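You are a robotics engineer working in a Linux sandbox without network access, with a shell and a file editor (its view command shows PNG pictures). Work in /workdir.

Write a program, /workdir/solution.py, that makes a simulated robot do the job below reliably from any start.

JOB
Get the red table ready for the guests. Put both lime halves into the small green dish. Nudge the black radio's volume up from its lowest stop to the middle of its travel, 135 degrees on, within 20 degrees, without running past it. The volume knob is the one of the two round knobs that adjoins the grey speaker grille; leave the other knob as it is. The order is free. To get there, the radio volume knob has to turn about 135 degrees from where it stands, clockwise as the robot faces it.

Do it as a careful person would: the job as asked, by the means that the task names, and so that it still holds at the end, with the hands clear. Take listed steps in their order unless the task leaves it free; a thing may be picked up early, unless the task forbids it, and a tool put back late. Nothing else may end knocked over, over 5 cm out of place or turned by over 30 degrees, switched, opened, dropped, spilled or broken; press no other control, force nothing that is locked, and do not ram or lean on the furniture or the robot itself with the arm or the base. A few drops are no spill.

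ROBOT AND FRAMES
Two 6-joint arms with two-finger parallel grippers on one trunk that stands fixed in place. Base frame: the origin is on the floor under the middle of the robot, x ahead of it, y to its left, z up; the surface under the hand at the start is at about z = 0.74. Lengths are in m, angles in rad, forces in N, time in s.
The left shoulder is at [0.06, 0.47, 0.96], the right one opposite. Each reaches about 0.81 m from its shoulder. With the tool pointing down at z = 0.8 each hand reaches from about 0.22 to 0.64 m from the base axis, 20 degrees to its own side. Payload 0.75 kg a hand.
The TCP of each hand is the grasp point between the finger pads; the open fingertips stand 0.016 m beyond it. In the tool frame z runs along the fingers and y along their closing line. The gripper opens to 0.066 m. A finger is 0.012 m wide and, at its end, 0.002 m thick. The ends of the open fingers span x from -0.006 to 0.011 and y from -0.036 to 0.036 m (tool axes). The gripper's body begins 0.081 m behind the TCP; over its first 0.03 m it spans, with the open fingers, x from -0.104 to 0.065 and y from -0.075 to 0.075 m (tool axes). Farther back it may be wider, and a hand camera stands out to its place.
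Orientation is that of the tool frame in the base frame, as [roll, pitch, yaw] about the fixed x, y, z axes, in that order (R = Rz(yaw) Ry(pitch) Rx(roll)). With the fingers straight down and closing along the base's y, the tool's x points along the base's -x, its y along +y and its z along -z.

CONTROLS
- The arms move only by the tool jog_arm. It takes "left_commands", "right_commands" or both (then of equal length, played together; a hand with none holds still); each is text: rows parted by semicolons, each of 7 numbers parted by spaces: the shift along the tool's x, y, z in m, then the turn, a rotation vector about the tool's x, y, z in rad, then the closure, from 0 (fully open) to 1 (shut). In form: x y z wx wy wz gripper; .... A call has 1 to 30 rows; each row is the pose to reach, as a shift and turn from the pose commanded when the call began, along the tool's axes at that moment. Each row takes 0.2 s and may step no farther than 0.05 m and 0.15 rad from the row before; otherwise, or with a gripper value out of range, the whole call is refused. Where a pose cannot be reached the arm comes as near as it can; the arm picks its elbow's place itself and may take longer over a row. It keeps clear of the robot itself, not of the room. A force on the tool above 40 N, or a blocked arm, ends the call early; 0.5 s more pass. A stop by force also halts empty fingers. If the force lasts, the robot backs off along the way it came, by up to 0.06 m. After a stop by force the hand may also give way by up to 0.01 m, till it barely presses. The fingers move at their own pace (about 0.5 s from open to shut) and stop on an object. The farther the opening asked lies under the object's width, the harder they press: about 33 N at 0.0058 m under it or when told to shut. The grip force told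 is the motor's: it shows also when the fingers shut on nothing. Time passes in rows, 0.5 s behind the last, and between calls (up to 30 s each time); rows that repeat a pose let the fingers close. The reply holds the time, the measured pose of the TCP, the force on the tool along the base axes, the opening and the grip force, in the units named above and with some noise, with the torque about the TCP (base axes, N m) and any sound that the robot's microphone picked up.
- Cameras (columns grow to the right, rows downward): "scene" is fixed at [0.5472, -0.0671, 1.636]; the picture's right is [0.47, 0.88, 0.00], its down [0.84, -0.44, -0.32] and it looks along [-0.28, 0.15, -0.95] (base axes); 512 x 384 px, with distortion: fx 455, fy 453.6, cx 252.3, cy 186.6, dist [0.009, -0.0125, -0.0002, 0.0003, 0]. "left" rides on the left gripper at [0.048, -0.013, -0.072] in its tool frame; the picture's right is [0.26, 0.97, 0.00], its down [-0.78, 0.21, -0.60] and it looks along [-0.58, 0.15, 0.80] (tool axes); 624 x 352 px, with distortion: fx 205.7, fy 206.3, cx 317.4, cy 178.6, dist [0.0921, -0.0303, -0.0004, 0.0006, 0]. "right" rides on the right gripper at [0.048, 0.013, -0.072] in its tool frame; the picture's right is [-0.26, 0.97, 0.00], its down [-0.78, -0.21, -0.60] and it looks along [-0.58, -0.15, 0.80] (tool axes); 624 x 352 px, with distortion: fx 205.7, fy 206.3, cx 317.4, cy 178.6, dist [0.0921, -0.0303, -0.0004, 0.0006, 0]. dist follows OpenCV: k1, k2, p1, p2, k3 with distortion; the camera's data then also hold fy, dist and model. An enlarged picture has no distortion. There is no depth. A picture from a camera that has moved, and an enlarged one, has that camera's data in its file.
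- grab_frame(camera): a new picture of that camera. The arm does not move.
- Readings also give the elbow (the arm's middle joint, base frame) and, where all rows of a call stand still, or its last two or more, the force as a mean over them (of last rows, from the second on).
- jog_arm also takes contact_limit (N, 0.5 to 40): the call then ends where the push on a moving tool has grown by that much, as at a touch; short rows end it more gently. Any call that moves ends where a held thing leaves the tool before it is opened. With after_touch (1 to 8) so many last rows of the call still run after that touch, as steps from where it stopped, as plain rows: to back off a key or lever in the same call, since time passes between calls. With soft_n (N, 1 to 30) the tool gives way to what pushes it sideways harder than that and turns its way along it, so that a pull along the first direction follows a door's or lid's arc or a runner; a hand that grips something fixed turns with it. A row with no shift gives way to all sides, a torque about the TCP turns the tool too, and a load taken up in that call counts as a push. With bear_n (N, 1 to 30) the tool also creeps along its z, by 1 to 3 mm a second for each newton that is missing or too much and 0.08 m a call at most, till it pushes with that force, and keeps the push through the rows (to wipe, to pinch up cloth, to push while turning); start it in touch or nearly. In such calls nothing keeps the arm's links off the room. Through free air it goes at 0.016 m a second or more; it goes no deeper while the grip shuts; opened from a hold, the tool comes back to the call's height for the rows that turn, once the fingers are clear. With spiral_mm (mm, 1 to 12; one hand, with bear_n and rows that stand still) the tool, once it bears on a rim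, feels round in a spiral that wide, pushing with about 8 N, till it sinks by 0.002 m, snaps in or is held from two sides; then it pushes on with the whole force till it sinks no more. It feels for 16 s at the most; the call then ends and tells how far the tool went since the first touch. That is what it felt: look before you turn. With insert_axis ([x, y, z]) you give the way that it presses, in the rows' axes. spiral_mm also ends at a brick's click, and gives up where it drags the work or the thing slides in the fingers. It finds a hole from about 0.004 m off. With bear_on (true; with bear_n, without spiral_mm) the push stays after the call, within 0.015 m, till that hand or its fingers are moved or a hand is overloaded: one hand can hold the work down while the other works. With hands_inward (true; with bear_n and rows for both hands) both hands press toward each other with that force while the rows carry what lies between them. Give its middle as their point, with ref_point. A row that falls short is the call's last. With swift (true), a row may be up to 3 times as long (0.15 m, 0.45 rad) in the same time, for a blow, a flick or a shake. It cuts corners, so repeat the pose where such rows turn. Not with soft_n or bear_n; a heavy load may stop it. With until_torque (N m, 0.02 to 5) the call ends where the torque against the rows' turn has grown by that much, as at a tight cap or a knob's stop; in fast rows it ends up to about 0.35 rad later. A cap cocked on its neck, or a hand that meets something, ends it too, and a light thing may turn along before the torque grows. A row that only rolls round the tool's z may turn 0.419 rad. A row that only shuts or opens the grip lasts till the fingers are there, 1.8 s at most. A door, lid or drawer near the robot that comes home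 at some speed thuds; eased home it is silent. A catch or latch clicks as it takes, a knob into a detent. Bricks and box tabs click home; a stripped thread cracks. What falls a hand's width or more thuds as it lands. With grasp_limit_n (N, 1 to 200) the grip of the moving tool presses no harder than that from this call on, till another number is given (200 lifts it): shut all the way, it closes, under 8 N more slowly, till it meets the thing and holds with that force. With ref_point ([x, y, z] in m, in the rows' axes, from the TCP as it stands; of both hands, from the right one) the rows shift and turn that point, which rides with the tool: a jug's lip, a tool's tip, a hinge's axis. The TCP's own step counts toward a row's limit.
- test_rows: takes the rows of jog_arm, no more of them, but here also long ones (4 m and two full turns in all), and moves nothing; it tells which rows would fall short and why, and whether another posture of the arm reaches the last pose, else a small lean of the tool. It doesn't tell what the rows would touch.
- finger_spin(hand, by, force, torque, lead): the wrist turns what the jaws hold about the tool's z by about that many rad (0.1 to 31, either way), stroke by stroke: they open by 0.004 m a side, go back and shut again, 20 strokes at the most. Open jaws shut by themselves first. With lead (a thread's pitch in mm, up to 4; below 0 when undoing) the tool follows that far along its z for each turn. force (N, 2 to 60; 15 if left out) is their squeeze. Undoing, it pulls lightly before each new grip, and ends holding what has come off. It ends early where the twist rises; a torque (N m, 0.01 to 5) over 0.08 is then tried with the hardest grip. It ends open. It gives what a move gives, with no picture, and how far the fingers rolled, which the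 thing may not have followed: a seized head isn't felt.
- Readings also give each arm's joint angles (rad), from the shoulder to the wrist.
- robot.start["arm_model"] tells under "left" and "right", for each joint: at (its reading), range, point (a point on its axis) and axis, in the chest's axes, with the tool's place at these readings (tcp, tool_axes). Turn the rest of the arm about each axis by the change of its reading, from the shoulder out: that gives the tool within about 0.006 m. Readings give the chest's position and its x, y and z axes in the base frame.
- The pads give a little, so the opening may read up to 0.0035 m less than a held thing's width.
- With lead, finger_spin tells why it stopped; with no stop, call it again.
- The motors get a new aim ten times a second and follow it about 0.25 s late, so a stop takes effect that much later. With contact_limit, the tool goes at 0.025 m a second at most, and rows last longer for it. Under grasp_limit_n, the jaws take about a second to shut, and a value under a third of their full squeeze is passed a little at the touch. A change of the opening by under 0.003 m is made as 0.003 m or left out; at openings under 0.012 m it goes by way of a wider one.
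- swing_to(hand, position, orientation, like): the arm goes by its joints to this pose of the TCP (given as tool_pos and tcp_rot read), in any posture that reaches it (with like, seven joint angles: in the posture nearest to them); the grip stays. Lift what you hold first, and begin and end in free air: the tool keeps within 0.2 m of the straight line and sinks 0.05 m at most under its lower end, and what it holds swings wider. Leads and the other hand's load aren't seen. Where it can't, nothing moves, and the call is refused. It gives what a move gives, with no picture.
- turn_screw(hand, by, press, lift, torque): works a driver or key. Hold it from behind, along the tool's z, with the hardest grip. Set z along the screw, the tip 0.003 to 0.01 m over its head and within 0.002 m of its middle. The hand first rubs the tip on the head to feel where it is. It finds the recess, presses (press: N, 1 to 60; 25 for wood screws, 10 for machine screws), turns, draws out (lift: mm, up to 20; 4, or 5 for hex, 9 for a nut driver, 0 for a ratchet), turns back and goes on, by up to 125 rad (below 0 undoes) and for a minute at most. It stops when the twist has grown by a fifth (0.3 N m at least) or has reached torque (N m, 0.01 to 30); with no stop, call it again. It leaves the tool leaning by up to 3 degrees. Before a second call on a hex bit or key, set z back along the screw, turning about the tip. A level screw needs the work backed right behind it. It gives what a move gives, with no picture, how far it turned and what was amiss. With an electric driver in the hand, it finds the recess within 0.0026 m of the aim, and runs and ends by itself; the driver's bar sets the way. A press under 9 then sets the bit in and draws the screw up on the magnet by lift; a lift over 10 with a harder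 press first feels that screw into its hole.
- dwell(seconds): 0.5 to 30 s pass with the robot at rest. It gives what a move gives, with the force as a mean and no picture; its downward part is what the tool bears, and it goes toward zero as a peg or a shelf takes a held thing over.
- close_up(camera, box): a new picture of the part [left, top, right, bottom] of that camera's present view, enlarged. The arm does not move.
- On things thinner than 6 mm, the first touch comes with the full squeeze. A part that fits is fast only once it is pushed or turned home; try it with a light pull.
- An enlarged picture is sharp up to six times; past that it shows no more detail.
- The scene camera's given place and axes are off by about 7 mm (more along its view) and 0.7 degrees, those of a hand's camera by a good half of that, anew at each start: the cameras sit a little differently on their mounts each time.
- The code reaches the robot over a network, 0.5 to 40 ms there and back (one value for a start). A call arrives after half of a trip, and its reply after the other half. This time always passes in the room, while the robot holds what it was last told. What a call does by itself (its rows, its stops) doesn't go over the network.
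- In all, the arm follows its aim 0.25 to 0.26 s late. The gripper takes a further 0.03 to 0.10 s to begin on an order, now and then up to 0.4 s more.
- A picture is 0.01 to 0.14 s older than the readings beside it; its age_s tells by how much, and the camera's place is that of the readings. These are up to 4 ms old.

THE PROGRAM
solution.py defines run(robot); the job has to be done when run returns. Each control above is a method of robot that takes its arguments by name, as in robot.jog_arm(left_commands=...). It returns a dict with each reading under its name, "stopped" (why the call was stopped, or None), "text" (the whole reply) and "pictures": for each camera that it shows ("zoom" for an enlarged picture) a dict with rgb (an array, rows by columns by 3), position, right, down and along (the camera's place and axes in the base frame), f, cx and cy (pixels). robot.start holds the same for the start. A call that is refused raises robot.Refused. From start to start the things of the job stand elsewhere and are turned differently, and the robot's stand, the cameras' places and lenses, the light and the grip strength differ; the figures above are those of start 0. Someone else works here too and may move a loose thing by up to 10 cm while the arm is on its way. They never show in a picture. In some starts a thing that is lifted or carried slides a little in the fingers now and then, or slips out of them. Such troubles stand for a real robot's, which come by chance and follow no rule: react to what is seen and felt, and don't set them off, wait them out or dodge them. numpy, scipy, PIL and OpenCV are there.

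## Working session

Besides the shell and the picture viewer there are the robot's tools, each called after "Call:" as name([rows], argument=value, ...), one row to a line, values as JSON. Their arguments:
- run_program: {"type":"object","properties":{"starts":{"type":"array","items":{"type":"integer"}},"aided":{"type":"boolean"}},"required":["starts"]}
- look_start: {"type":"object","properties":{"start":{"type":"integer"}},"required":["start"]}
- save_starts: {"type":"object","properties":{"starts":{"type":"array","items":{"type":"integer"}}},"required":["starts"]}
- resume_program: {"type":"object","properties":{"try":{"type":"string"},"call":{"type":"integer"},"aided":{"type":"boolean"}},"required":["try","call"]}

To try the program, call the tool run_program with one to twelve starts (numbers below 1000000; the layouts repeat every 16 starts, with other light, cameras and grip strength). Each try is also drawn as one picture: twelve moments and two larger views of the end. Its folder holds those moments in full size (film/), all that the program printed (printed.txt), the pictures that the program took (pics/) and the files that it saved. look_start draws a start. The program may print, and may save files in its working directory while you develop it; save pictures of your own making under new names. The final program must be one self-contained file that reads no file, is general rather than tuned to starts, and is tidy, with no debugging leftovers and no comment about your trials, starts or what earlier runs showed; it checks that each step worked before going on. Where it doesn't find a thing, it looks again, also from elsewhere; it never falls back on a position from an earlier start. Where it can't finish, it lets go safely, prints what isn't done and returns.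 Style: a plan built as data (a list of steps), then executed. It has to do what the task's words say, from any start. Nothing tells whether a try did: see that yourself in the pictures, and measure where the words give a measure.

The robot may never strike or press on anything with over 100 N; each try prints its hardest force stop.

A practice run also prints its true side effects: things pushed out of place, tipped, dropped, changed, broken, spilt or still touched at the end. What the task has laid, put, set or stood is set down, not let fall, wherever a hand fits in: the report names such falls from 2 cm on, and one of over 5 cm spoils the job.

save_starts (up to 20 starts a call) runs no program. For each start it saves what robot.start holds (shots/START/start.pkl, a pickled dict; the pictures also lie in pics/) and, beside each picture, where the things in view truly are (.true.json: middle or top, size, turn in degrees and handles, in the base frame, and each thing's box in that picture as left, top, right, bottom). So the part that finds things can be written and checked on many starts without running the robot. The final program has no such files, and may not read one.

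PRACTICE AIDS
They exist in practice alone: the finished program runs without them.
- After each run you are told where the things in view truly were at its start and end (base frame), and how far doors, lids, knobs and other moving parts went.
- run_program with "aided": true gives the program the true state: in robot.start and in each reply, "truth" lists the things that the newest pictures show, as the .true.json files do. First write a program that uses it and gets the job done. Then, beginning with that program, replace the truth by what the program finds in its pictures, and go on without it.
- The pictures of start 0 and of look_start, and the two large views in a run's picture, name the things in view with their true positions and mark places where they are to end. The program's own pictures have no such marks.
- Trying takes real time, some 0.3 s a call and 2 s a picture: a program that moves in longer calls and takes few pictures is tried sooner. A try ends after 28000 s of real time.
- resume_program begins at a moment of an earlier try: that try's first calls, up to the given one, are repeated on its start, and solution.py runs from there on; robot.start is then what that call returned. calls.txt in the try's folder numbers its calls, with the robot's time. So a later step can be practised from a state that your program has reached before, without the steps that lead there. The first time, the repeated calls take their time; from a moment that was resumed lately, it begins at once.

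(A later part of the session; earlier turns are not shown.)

View /workdir/m0.png

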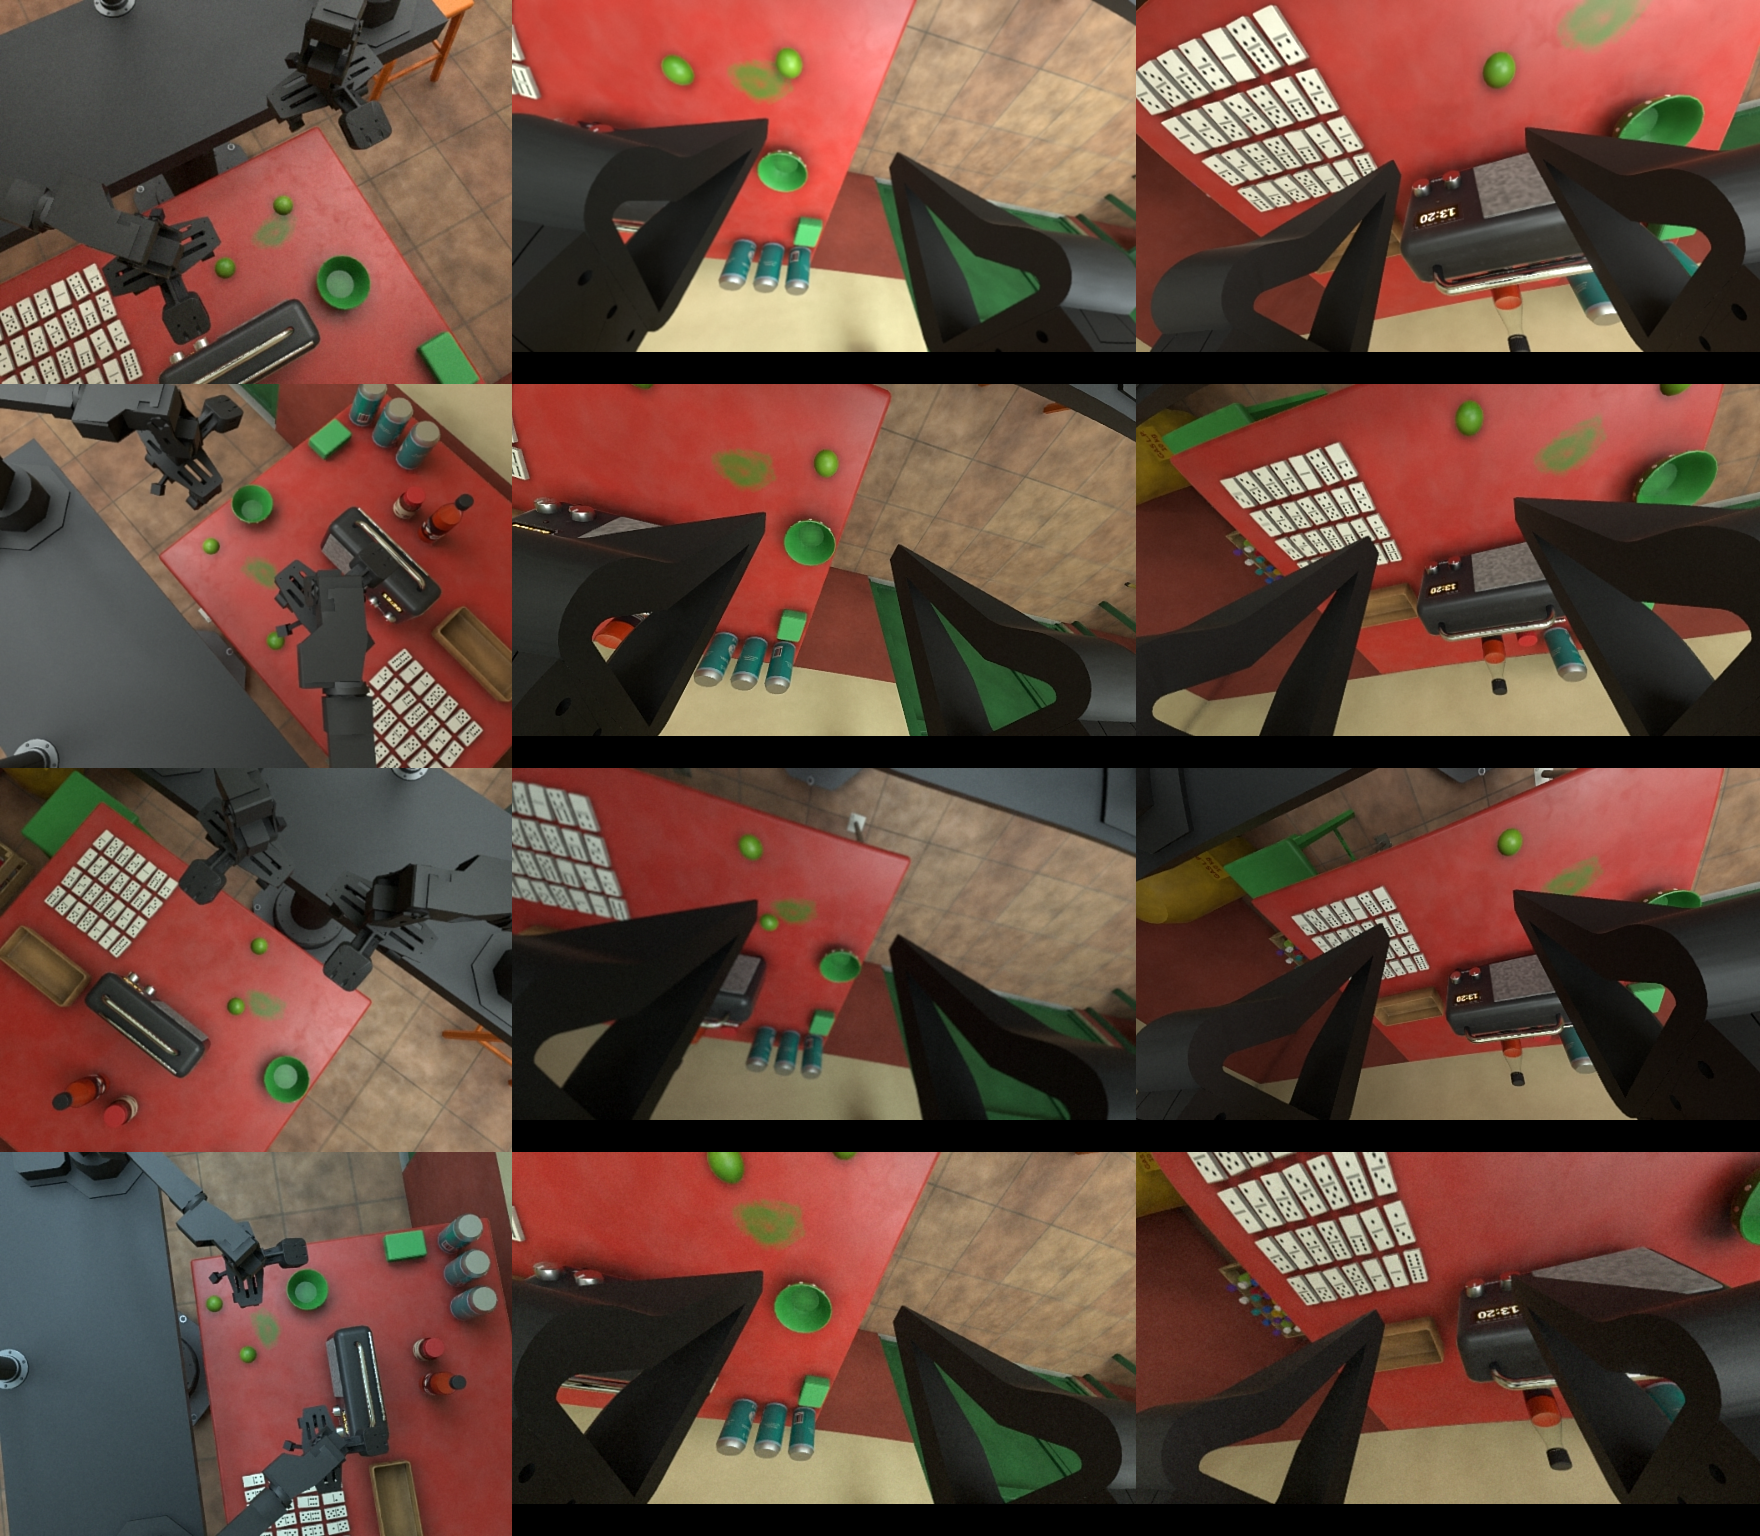

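View /workdir/m1.png

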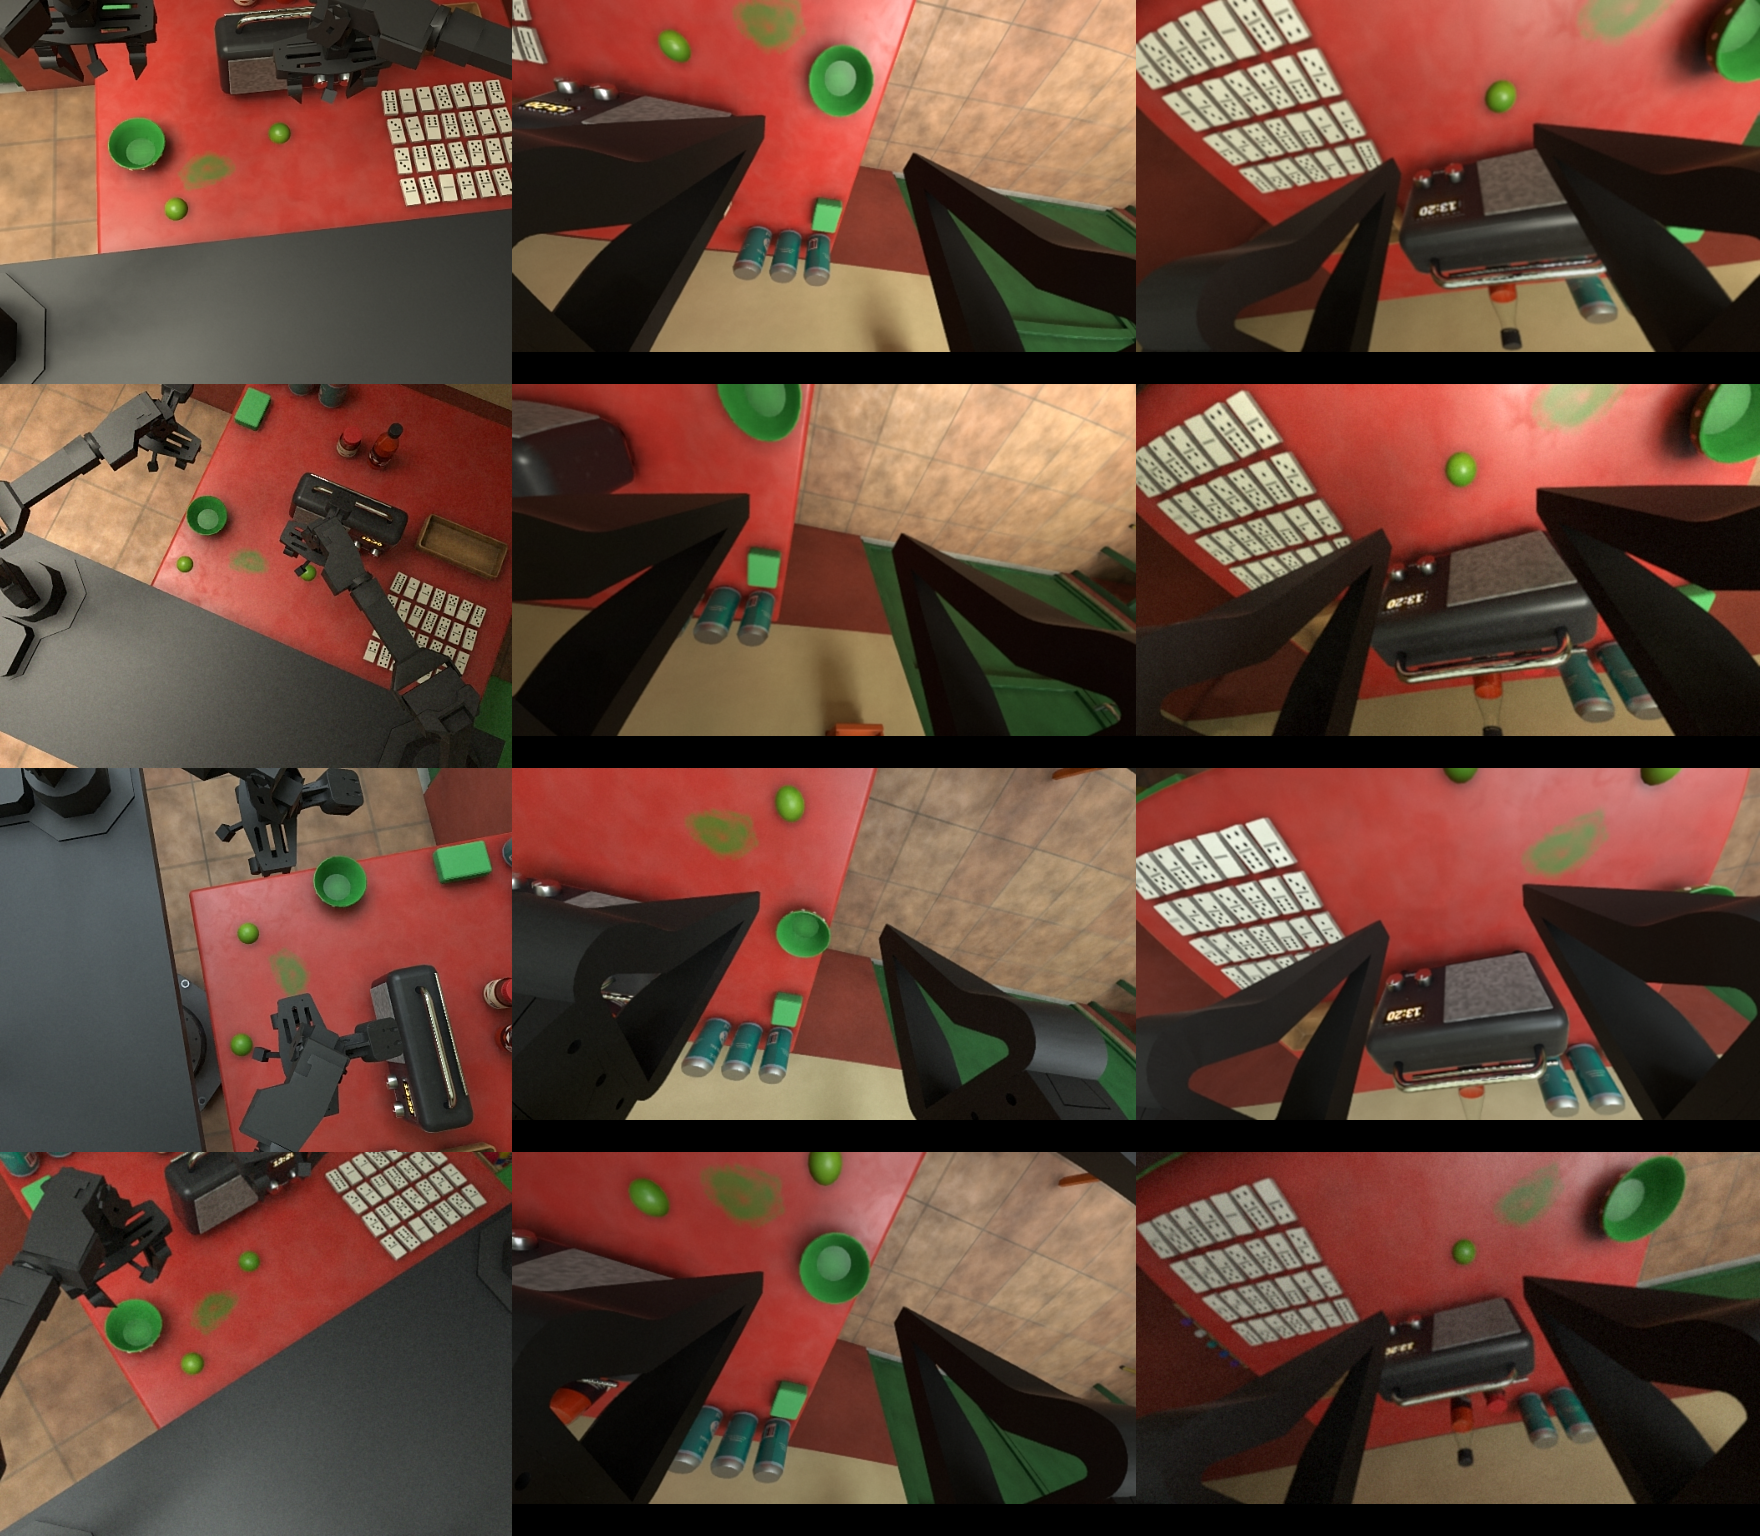

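View /workdir/m2.png

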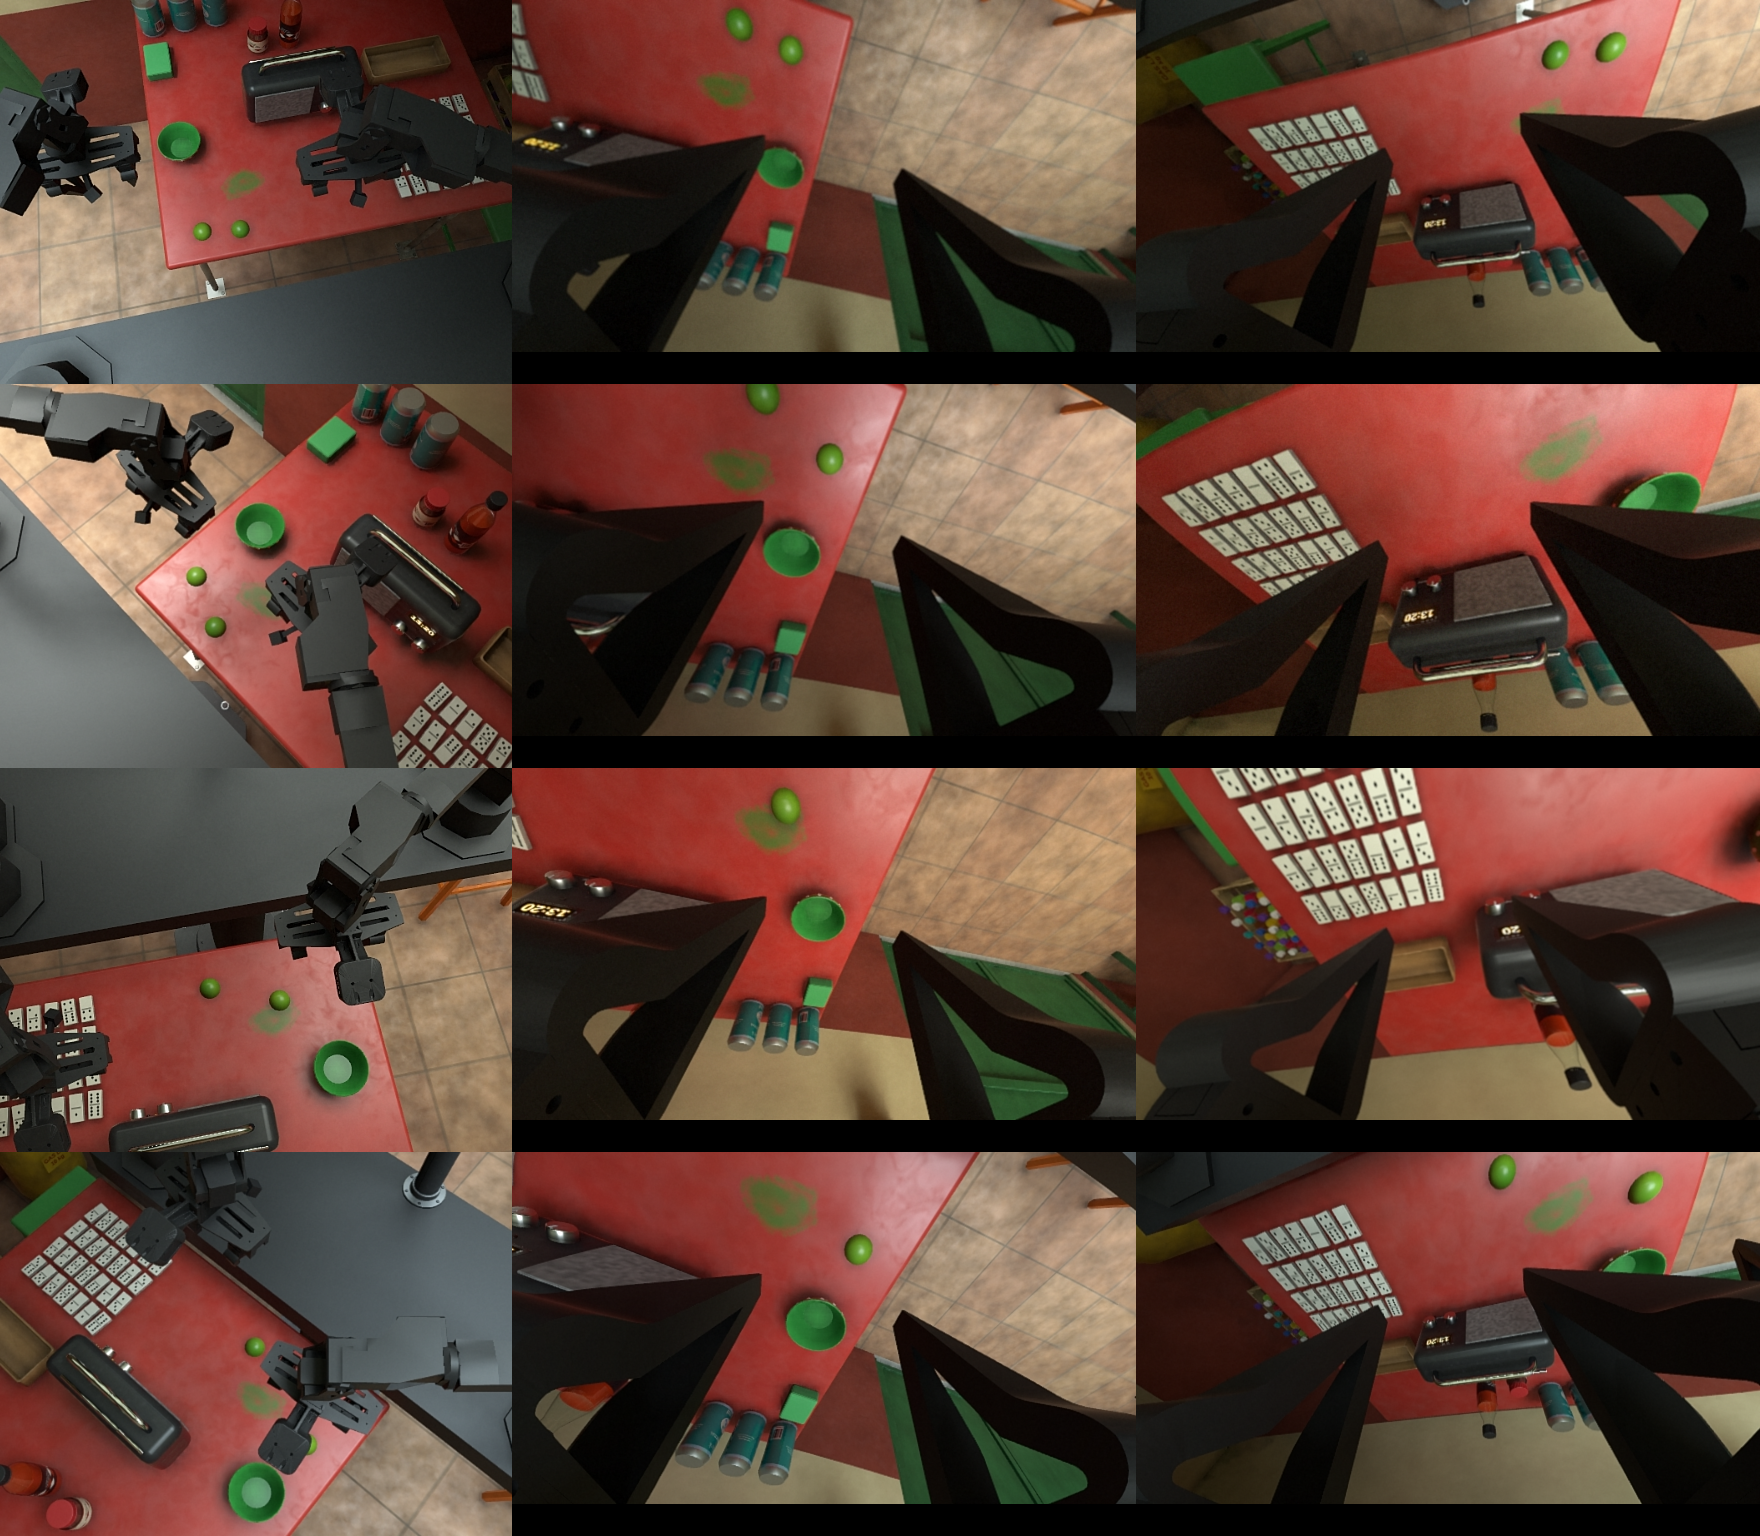

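View /workdir/m3.png

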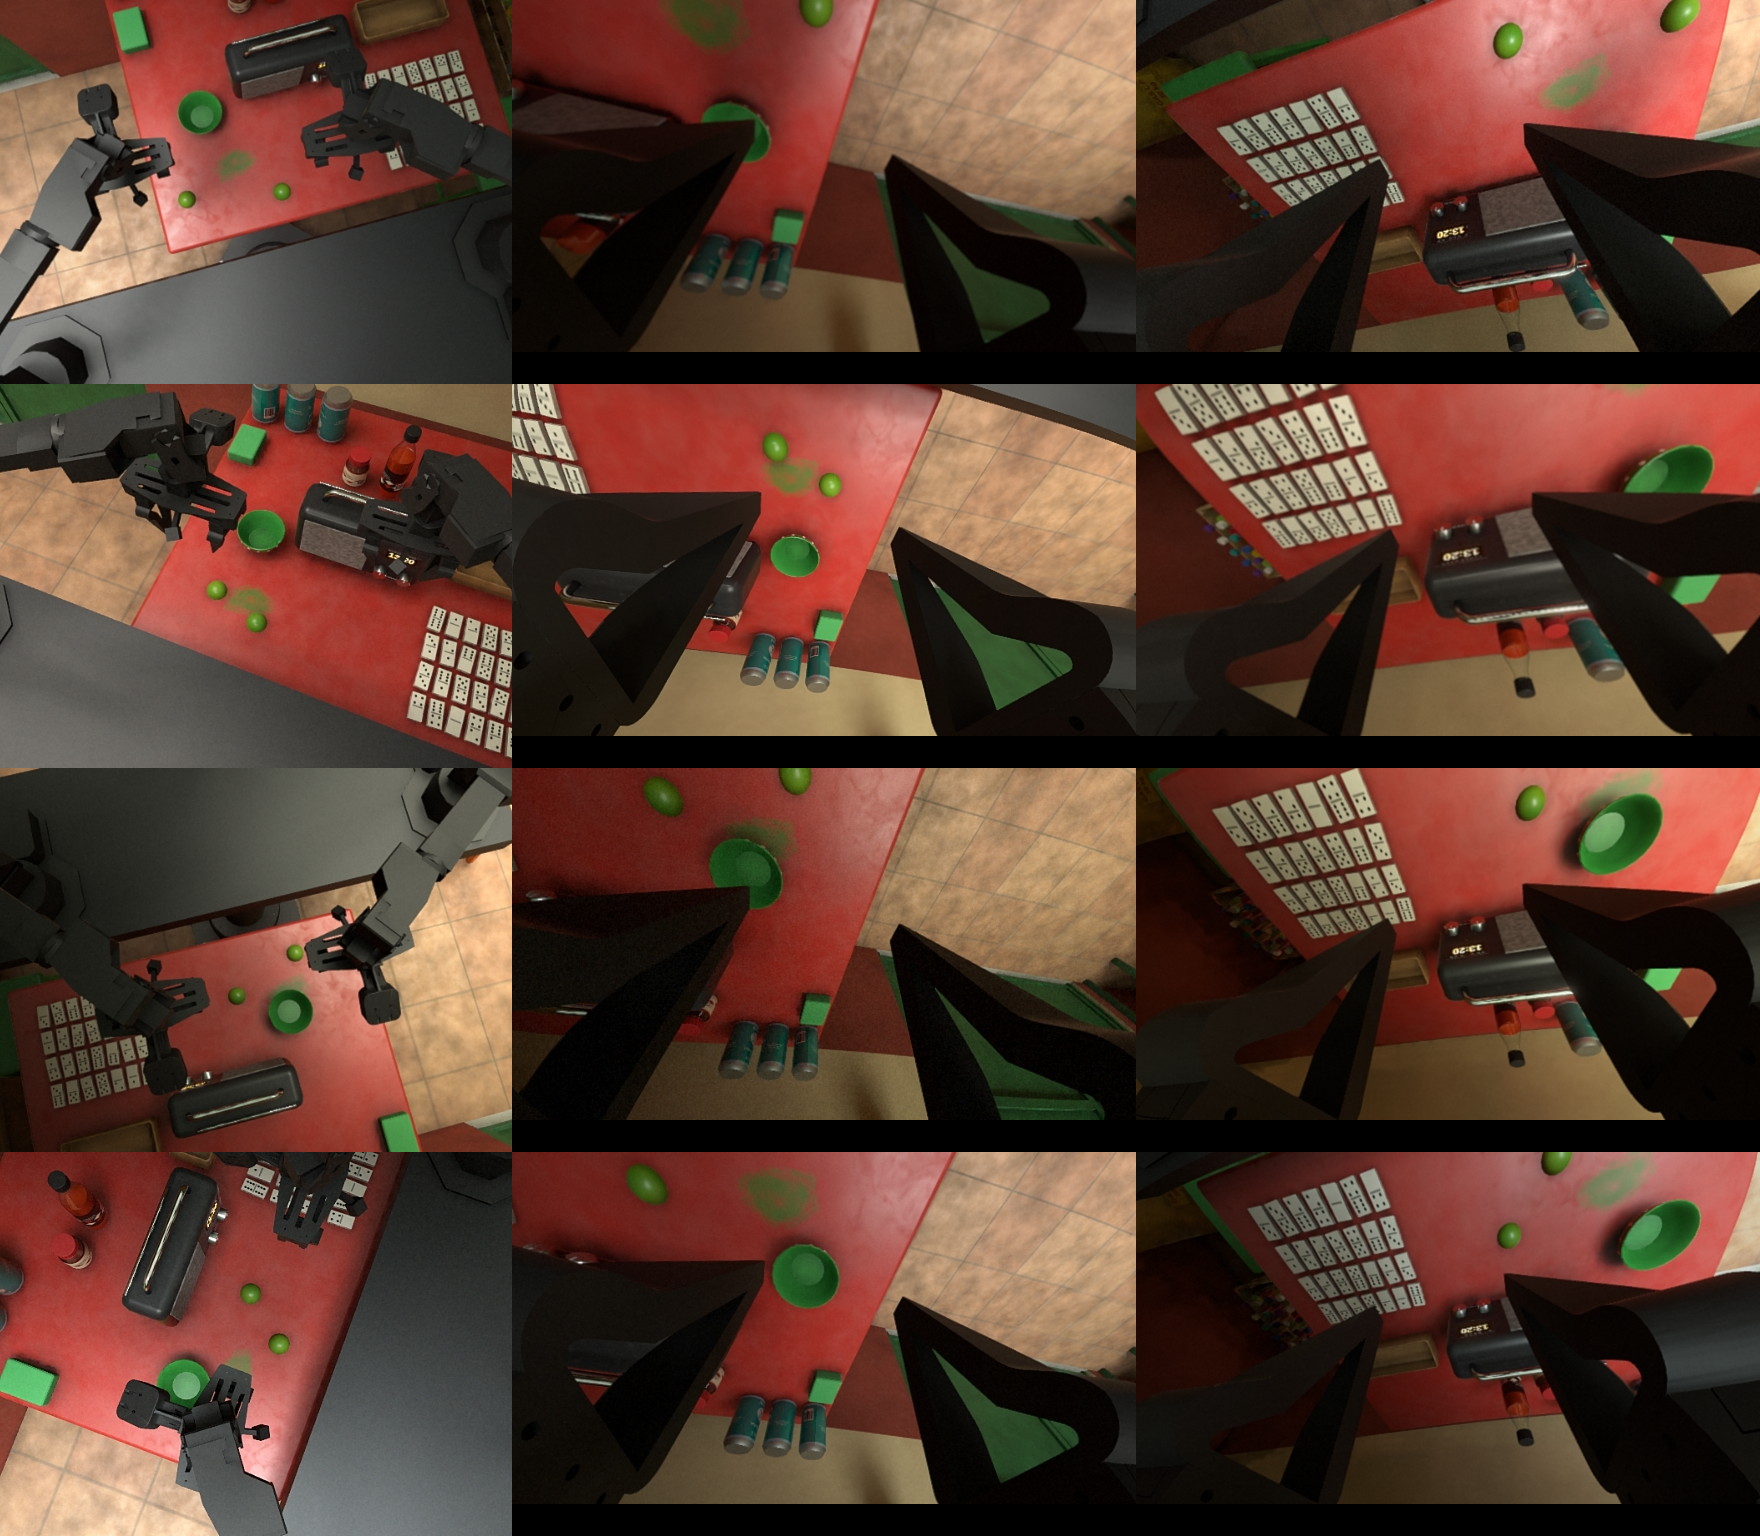

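```bash
mkdir -p /workdir/dev; cd /workdir; cat > dev/base0.py <<'E'
import numpy as np, time, pickle
from scipy.spatial.transform import Rotation as Rot
from PIL import Image
np.set_printoptions(precision=4, suppress=True, linewidth=160)
def rot(v): return Rot.from_rotvec(v).as_matrix()
def pose(r,h): return np.array(r[h+'_tool_pos']), Rot.from_euler('xyz',r[h+'_tcp_rot']).as_matrix()
DOWN=np.diag([-1.,1,-1])
class Arm:
    def __init__(s,robot,h):
        s.r=robot; s.h=h; s.p,s.R=pose(robot.start,h); s.g=0.; s.last=robot.start
    def rows(s,p,R,g,step=0.03,astep=0.12,hold=0):
        d=s.R.T@(np.array(p)-s.p); w=Rot.from_matrix(s.R.T@R).as_rotvec()
        n=int(max(1,np.ceil(np.linalg.norm(d)/step),np.ceil(np.linalg.norm(w)/astep)))
        rows=[np.r_[d*(i+1)/n,w*(i+1)/n,g] for i in range(n)]+[np.r_[d,w,g]]*hold
        return ';'.join(' '.join('%.5f'%v for v in r) for r in rows)
    def go(s,p=None,R=None,g=None,step=0.03,astep=0.12,hold=0,**kw):
        p=s.p if p is None else np.array(p,float); R=s.R if R is None else R; g=s.g if g is None else g
        r=s.r.jog_arm(**{s.h+'_commands':s.rows(p,R,g,step,astep,hold)},**kw)
        s.p,s.R,s.g,s.last=p,R,g,r
        mp,mR=pose(r,s.h)
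        print(s.h,'t',r['time'],'cmd',p,'err',(mp-p)*1000,'rot',np.degrees(Rot.from_matrix(mR@R.T).as_rotvec()).round(1),'F',r[s.h+'_force'],'w',r[s.h+'_gripper_width'],r[s.h+'_gripper_force'],r['stopped'],list(r.get('pictures',{})))
        return r
def truth(r,name):
    return [t for t in r['truth'] if t['name']==name]
def project(pic,X):
    d=np.array(X)-pic['position']; x=d@pic['right']; y=d@pic['down']; z=d@pic['along']
    return pic['cx']+pic['f']*x/z, pic['cy']+pic.get('fy',pic['f'])*y/z
E
cat dev/base0.py - > solution.py <<'E'
def run(robot):
    s=robot.start
    print(type(s['truth']), str(s['truth'])[:600])
    R=Arm(robot,'right'); L=Arm(robot,'left')
    k=np.array([0.511,-0.152,0.796])
    r=L.go([0.3,0.4,1.0],DOWN)
    print(r['text']); print(r.keys())
    r=R.go([0.33,-0.2,0.95],DOWN)
    Rk=rot([0,-np.radians(55),0])@DOWN
    r=R.go(k-0.12*Rk[:,2],Rk)
    print(r['right_joint angles'])
    r=robot.grab_frame(camera='right'); print(r['text'], r.keys())
    r=R.go(k-0.06*Rk[:,2],Rk,hold=2)
    r=robot.grab_frame(camera='right')
    u,v=project(r['pictures']['right'],k); print(u,v)
    z=robot.close_up(camera='right',box=[int(u-90),max(0,int(v-50)),int(u+90),max(0,int(v-50))+100])
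    print(z['text'],{a:(b if a!='rgb' else b.shape) for a,b in z['pictures']['zoom'].items()})
    r=robot.grab_frame(camera='scene')
    z=robot.close_up(camera='scene',box=[200,180,400,330])
    print(z['text'],{a:(b if a!='rgb' else b.shape) for a,b in z['pictures']['zoom'].items()})
    print(robot.test_rows(right_commands='0 0 -0.1 0 0 0 0; 0 0 0.9 0 0 0 0'))
    r=R.go(k-0.03*Rk[:,2],Rk,hold=2)
    r=robot.grab_frame(camera='right')
    u,v=project(r['pictures']['right'],k); print(u,v)
    z=robot.close_up(camera='right',box=[int(u-120),max(0,int(v-70)),int(u+120),max(0,int(v-70))+140])
    print(z['text'],{a:(b if a!='rgb' else b.shape) for a,b in z['pictures']['zoom'].items()})
    r=R.go(k-0.12*Rk[:,2],Rk)
E
```

```text
(no output)
```

Call:
run_program(starts=[0], aided=true)

```text
start 0: the program ran to its end; ended at 9 s after 14 calls; force stops 0; side effects: none; picture: runs/002_start0/film.png
truly, at the start (base frame, m): lime half middle [0.403, -0.054, 0.75], turned -124.0 degrees; lime dish middle [0.537, 0.128, 0.76], turned -73.0 degrees; lime half middle [0.346, 0.11, 0.75], turned 77.0 degrees; radio volume knob middle [0.511, -0.152, 0.796], turned to 0.0 degrees (shut 0.0, open 270.0); radio middle [0.562, -0.1, 0.836], turned -90.0 degrees; radio tuning knob middle [0.511, -0.199, 0.796], turned to 0.0 degrees (shut 0.0, open 270.0); domino 1-3 middle [0.42, -0.286, 0.744], turned 91.0 degrees; domino 3-3 middle [0.36, -0.286, 0.744], turned 87.0 degrees; domino 6-6 middle [0.48, -0.286, 0.744], turned 86.0 degrees; domino 0-4 middle [0.3, -0.286, 0.744], turned 92.0 degrees; domino 1-2 middle [0.42, -0.32, 0.744], turned 93.0 degrees; domino 1-6 middle [0.36, -0.32, 0.744], turned 89.0 degrees; domino 0-1 middle [0.48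, -0.32, 0.744], turned 88.0 degrees; domino 4-6 middle [0.3, -0.32, 0.744], turned 94.0 degrees; domino 0-6 middle [0.42, -0.354, 0.744], turned 86.0 degrees; domino 4-5 middle [0.36, -0.354, 0.744], turned 91.0 degrees
truly, at the end (base frame, m): lime half middle [0.403, -0.054, 0.75], turned -124.0 degrees; lime dish middle [0.537, 0.128, 0.76], turned -73.0 degrees; lime half middle [0.346, 0.11, 0.75], turned 77.0 degrees; radio volume knob middle [0.511, -0.152, 0.796], turned to 0.0 degrees (shut 0.0, open 270.0); radio tuning knob middle [0.511, -0.199, 0.796], turned to 0.0 degrees (shut 0.0, open 270.0); domino 1-3 middle [0.42, -0.286, 0.744], turned 91.0 degrees; radio middle [0.562, -0.1, 0.836], turned -90.0 degrees; domino 3-3 middle [0.36, -0.286, 0.744], turned 87.0 degrees; domino 6-6 middle [0.48, -0.286, 0.744], turned 86.0 degrees; domino 1-2 middle [0.42, -0.32, 0.744], turned 93.0 degrees; domino 0-4 middle [0.3, -0.286, 0.744], turned 92.0 degrees; domino 1-6 middle [0.36, -0.32, 0.744], turned 89.0 degrees; domino 0-1 middle [0.48, -0.32, 0.744], turned 88.0 degrees; domino 4-6 middle [0.3, -0.32, 0.744], turned 94.0 degrees; domino 0-6 middle [0.42, -0.354, 0.744], turned 86.0 degrees; domino 4-5 middle [0.36, -0.354, 0.744], turned 91.0 degrees
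truly, parts that move: radio volume knob turns from 0 (shut) to 270 (open) degrees: 0 at the start, 0 to 0 on the way, 0 at the end; radio tuning knob turns from 0 (shut) to 270 (open) degrees: 0 at the start, 0 to 0 on the way, 0 at the end
is': [1.0, 0.0, 0.0], 'pivot': [0.519, -0.152, 0.796], 'now': 0.0, 'shut_open': [0.0, 270.0]}, {'name': 'radio tuning knob', 'centre': [0.511, -0.199, 0.796], 'handles': [[0.509, -0.199, 0.796]], 'moves': 'turns', 'axis': [1.0, 0.0, 0.0], 'pivot': [0.519, -0.199, 0.796], 'now': 0.0, 'shut_open': [0.0, 270.0]}, {'name': 'radio', 'centre': [0.562, -0.1, 0.836], 'size': [0.26, 0.086, 0.192], 'yaw': -90.0, 'tilt': 0, 'foot_top_z': [0.74, 0.932], 'handles': [[0.562, -0.1, 0.924]]}, {'name': 'domino 6-6', 'centre': [0.48, -0.286, 0.744], 'size': [0.025, 0.05, 0.009], 'yaw': 86.0, 'tilt': 0, 'foot_top_z': [0.74, 0.749]}, {'name': 'domino 1-3', 'centre': [0.42, -0.286, 0.744], 'size': [0.025, 0.05, 0.009], 'yaw': 91.0, 'tilt': 0, 'foot_top_z': [0.74, 0.749]}, {'name': 'domino 3-3', 'centre': [0.36, -0.286, 0.744], 'size': [0.025, 0.05, 0.009], 'yaw': 87.0, 'tilt': 0, 'foot_top_z': [0.74, 0.749]}, {'name': 'domino 0-1', 'centre': [0.48, -0.32, 0.744], 'size': [0.025, 0.05, 0.009], 'yaw': 88.0, 'tilt': 0, 'foot_top_z': [0.74, 0.749]}, {'name': 'domino 1-2', 'centre': [0.42, -0.32, 0.744], 'size': [0.025, 0.05, 0.009], 'yaw': 93.0, 'tilt': 0, 'foot_top_z': [0.74, 0.749]}, {'name': 'domino 1-6', 'centre': [0.36, -0.32, 0.744], 'size': [0.025, 0.05, 0.009], 'yaw': 89.0, 'tilt': 0, 'foot_top_z': [0.74, 0.749]}, {'name': 'domino 0-2', 'centre': [0.48, -0.354, 0.744], 'size': [0.025, 0.05, 0.009], 'yaw': 90.0, 'tilt': 0, 'foot_top_z': [0.74, 0.749]}, {'name': 'domino 0-6', 'centre': [0.42, -0.354, 0.744], 'size': [0.025, 0.05, 0.009], 'yaw': 86.0,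 'tilt': 0, 'foot_top_z': [0.74, 0.749]}, {'name': 'domino 0-4', 'centre': [0.3, -0.286, 0.744], 'size': [0.025, 0.05, 0.009], 'yaw': 92.0, 'tilt': 0, 'foot_top_z': [0.74, 0.749]}, {'name': 'domino 4-5', 'centre': [0.36, -0.354, 0.744], 'size': [0.025, 0.05, 0.009], 'yaw': 91.0, 'tilt': 0, 'foot_top_z': [0.74, 0.749]}], 'pictures': {}}
right t 8.3 cmd [ 0.4864 -0.152   0.8132] err [-0.3254  2.1     4.7927] rot [ 0.1 -0.4 -0.2] F [-9.0, -8.3, 6.5] w 0.0661 0.0 None []
314.1362533256775 133.0202422998329
2.56 times; it has an f, cx and cy of its own {'position': array([ 0.3983, -0.1379,  0.8188]), 'right': array([0.1484, 0.9662, 0.2106]), 'down': array([-0.0499, -0.2054,  0.9774]), 'along': array([ 0.9877, -0.1555,  0.0178]), 'f': 527.1, 'cx': 320.3, 'cy': 287.9, 'age_s': 0.124, 'rgb': (350, 624, 3)}
right t 9.5 cmd [ 0.4127 -0.152   0.8648] err [ 2.7982  0.6    -6.9292] rot [-0.6  0.2 -0.1] F [6.9, 9.4, -8.3] w 0.0661 0.0 None []
```

```bash
cd /workdir; ls -R runs | head -60; cut -c1-400 runs/002_start0/printed.txt; cat runs/002_start0/calls.txt | cut -c1-200
```

```text
runs:
002_start0

runs/002_start0:
calls.txt
film
film.png
pics
printed.txt
solution.py

runs/002_start0/film:
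00_0s.png
01_0s.png
02_6s.png
03_6s.png
04_6s.png
05_6s.png
06_7s.png
07_7s.png
08_7s.png
09_7s.png
10_9s.png
11_9s.png

runs/002_start0/pics:
000_left.json
000_left.png
000_right.json
000_right.png
000_scene.json
000_scene.png
005_right.json
005_right.png
007_right.json
007_right.png
008_zoom.json
008_zoom.png
009_scene.json
009_scene.png
010_zoom.json
010_zoom.png
013_right.json
013_right.png
014_zoom.json
014_zoom.png
<class 'list'> [{'name': 'lime half', 'centre': [0.403, -0.054, 0.75], 'size': [0.042, 0.042, 0.019], 'yaw': -124.0, 'tilt': 0, 'foot_top_z': [0.74, 0.759]}, {'name': 'lime dish', 'centre': [0.537, 0.128, 0.76], 'size': [0.1, 0.095, 0.041], 'yaw': -73.0, 'tilt': 0, 'foot_top_z': [0.74, 0.781]}, {'name': 'lime half', 'centre': [0.346, 0.11, 0.75], 'size': [0.042, 0.042, 0.019], 'yaw': 77.0, 'tilt':
left t 2.2 cmd [0.3 0.4 1. ] err [ 2.3 -2.2 -2.6] rot [-0.4  0.7 -0. ] F [11.8, -5.2, 4.8] w 0.0661 0.1 None []
time: 2.2
left_tool_pos: [0.3023, 0.3978, 0.9974]
left_tcp_rot: [-3.135, -0.012, -3.142]
left_force: [11.8, -5.2, 4.8]
left_wrist_torque: [0.14, 0.3, 0.02]
left_gripper_width: 0.0661
left_gripper_force: 0.1
left_joint angles: [0.281, -0.321, 0.0, 2.114, 0.01, 1.358, 0.278]
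left_elbow: [0.024, 0.4811, 1.263]
right_tool_pos: [0.3992, -0.1221, 0.965]
right_tcp_rot: [-3.131, -0.009, -3.14]
right_force: [6.9, 7.1, 3.4]
right_wrist_torque: [-0.23, 0.25, 0.02]
right_gripper_width: 0.0661
right_gripper_force: 0.2
right_joint angles: [0.799, 0.476, 0.0, 1.208, -0.002, 1.47, 0.798]
right_elbow: [0.1929, -0.333, 1.199]
left joints allow a turn about the tool's z of: [3.316, -2.793]
chest position: [0.0, -0.0, 0.9599]
chest axes: [[1.0, 0.0, 0.0], [0.0, 1.0, 0.0], [0.0, 0.0, 1.0]]
dict_keys(['stopped', 'text', 'time', 'left_tool_pos', 'left_tcp_rot', 'left_force', 'left_wrist_torque', 'left_gripper_width', 'left_gripper_force', 'left_joint angles', 'left_elbow', 'right_tool_pos', 'right_tcp_rot', 'right_force', 'right_wrist_torque', 'right_gripper_width', 'right_gripper_force', 'right_joint angles', 'right_elbow', "left joints allow a turn about the tool's z of", 'chest pos
right t 3.5 cmd [ 0.33 -0.2   0.95] err [ 1.3  1.6 -6. ] rot [-0.5  0.7  0.1] F [9.9, 11.0, -0.3] w 0.0661 0.1 None []
right t 5.6 cmd [ 0.4127 -0.152   0.8648] err [2.1982 1.4    7.8708] rot [ 1.1 -0.3 -0.5] F [2.5, 1.7, 4.2] w 0.0661 0.1 None []
[1.031, 0.407, 0.0, 2.014, -1.489, 0.78, 2.234]
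taken dict_keys(['stopped', 'text', 'taken', 'truth', 'pictures'])
right t 7.0 cmd [ 0.4619 -0.152   0.8304] err [-0.2509  1.6     5.3854] rot [ 0.1 -0.4 -0.3] F [-9.0, -7.7, 5.9] w 0.0661 0.1 None []
314.9733101133544 111.73966805584486
3.52 times; it has an f, cx and cy of its own {'position': array([ 0.3744, -0.1382,  0.837 ]), 'right': array([0.1491, 0.9661, 0.2108]), 'down': array([-0.0508, -0.2055,  0.9773]), 'along': array([ 0.9875, -0.1564,  0.0184]), 'f': 724.9, 'cx': 323.5, 'cy': 406.8, 'age_s': 0.11, 'rgb': (350, 624, 3)}
2.55 times; it has an f, cx and cy of its own {'position': array([ 0.5472, -0.0671,  1.636 ]), 'right': array([0.4658, 0.8849, 0.    ]), 'down': array([ 0.8397, -0.442 , -0.3153]), 'along': array([-0.279 ,  0.1469, -0.949 ]), 'f': 1162.2, 'cx': 134.3, 'cy': 16.7, 'age_s': 0.106, 'rgb': (384, 512, 3)}
{'stopped': None, 'text': 'right hand would fall short: row 2 (row 2: joint 2 at its end (1 is at the shoulder); short by 0.668 m and 0.0 rad; no clear posture reaches the last pose from here)', 'right hand would fall short': 'row 2 (row 2: joint 2 at its end (1 is at the shoulder); short by 0.668 m and 0.0 rad; no clear posture reaches the last pose from here)', 'truth': [{'name': 'lime half', 'c
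right t 8.3 cmd [ 0.4864 -0.152   0.8132] err [-0.3254  2.1     4.7927] rot [ 0.1 -0.4 -0.2] F [-9.0, -8.3, 6.5] w 0.0661 0.0 None []
314.1362533256775 133.0202422998329
2.56 times; it has an f, cx and cy of its own {'position': array([ 0.3983, -0.1379,  0.8188]), 'right': array([0.1484, 0.9662, 0.2106]), 'down': array([-0.0499, -0.2054,  0.9774]), 'along': array([ 0.9877, -0.1555,  0.0178]), 'f': 527.1, 'cx': 320.3, 'cy': 287.9, 'age_s': 0.124, 'rgb': (350, 624, 3)}
right t 9.5 cmd [ 0.4127 -0.152   0.8648] err [ 2.7982  0.6    -6.9292] rot [-0.6  0.2 -0.1] F [6.9, 9.4, -8.3] w 0.0661 0.0 None []
1 2.2 s jog_arm
2 3.5 s jog_arm
3 5.6 s jog_arm
4 5.7 s grab_frame
5 7.0 s jog_arm
6 7.0 s grab_frame
7 7.0 s close_up
8 7.1 s grab_frame
9 7.1 s close_up
10 7.1 s test_rows
11 8.3 s jog_arm
12 8.3 s grab_frame
13 8.3 s close_up
14 9.5 s jog_arm
```

View /workdir/runs/002_start0/film.png

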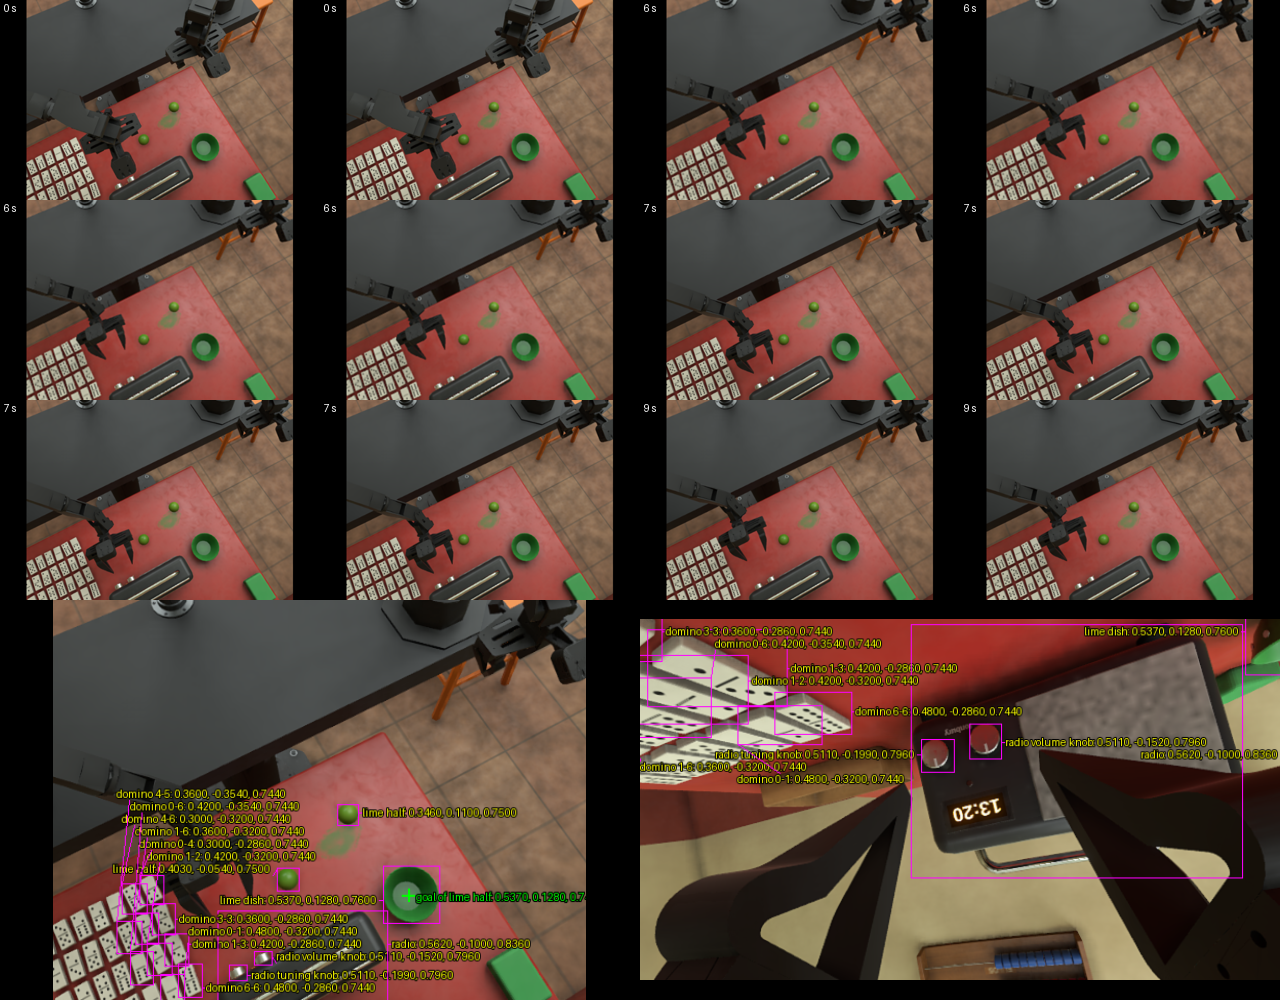

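```bash
cd /workdir; cat > dev/mont.py <<'E'
import sys,numpy as np
from PIL import Image, ImageDraw
def mont(files,out,cols=2,scale=1):
    ims=[Image.open(f).convert('RGB') for f in files]
    W=max(i.width for i in ims);H=max(i.height for i in ims)
    M=Image.new('RGB',(W*cols,H*((len(ims)+cols-1)//cols)))
    for k,(i,f) in enumerate(zip(ims,files)):
        ImageDraw.Draw(i).text((2,2),f[-34:],fill=(255,255,0))
        M.paste(i,(W*(k%cols),H*(k//cols)))
    if scale!=1: M=M.resize((int(M.width*scale),int(M.height*scale)),Image.LANCZOS)
    M.save(out)
if __name__=='__main__':
    mont(sys.argv[3:],'/workdir/v.png',int(sys.argv[1]),float(sys.argv[2]))
E
python3 dev/mont.py 2 1.3 runs/002_start0/pics/{005_right,007_right,008_zoom,013_right,014_zoom,010_zoom}.png
```

```text
(no output)
```

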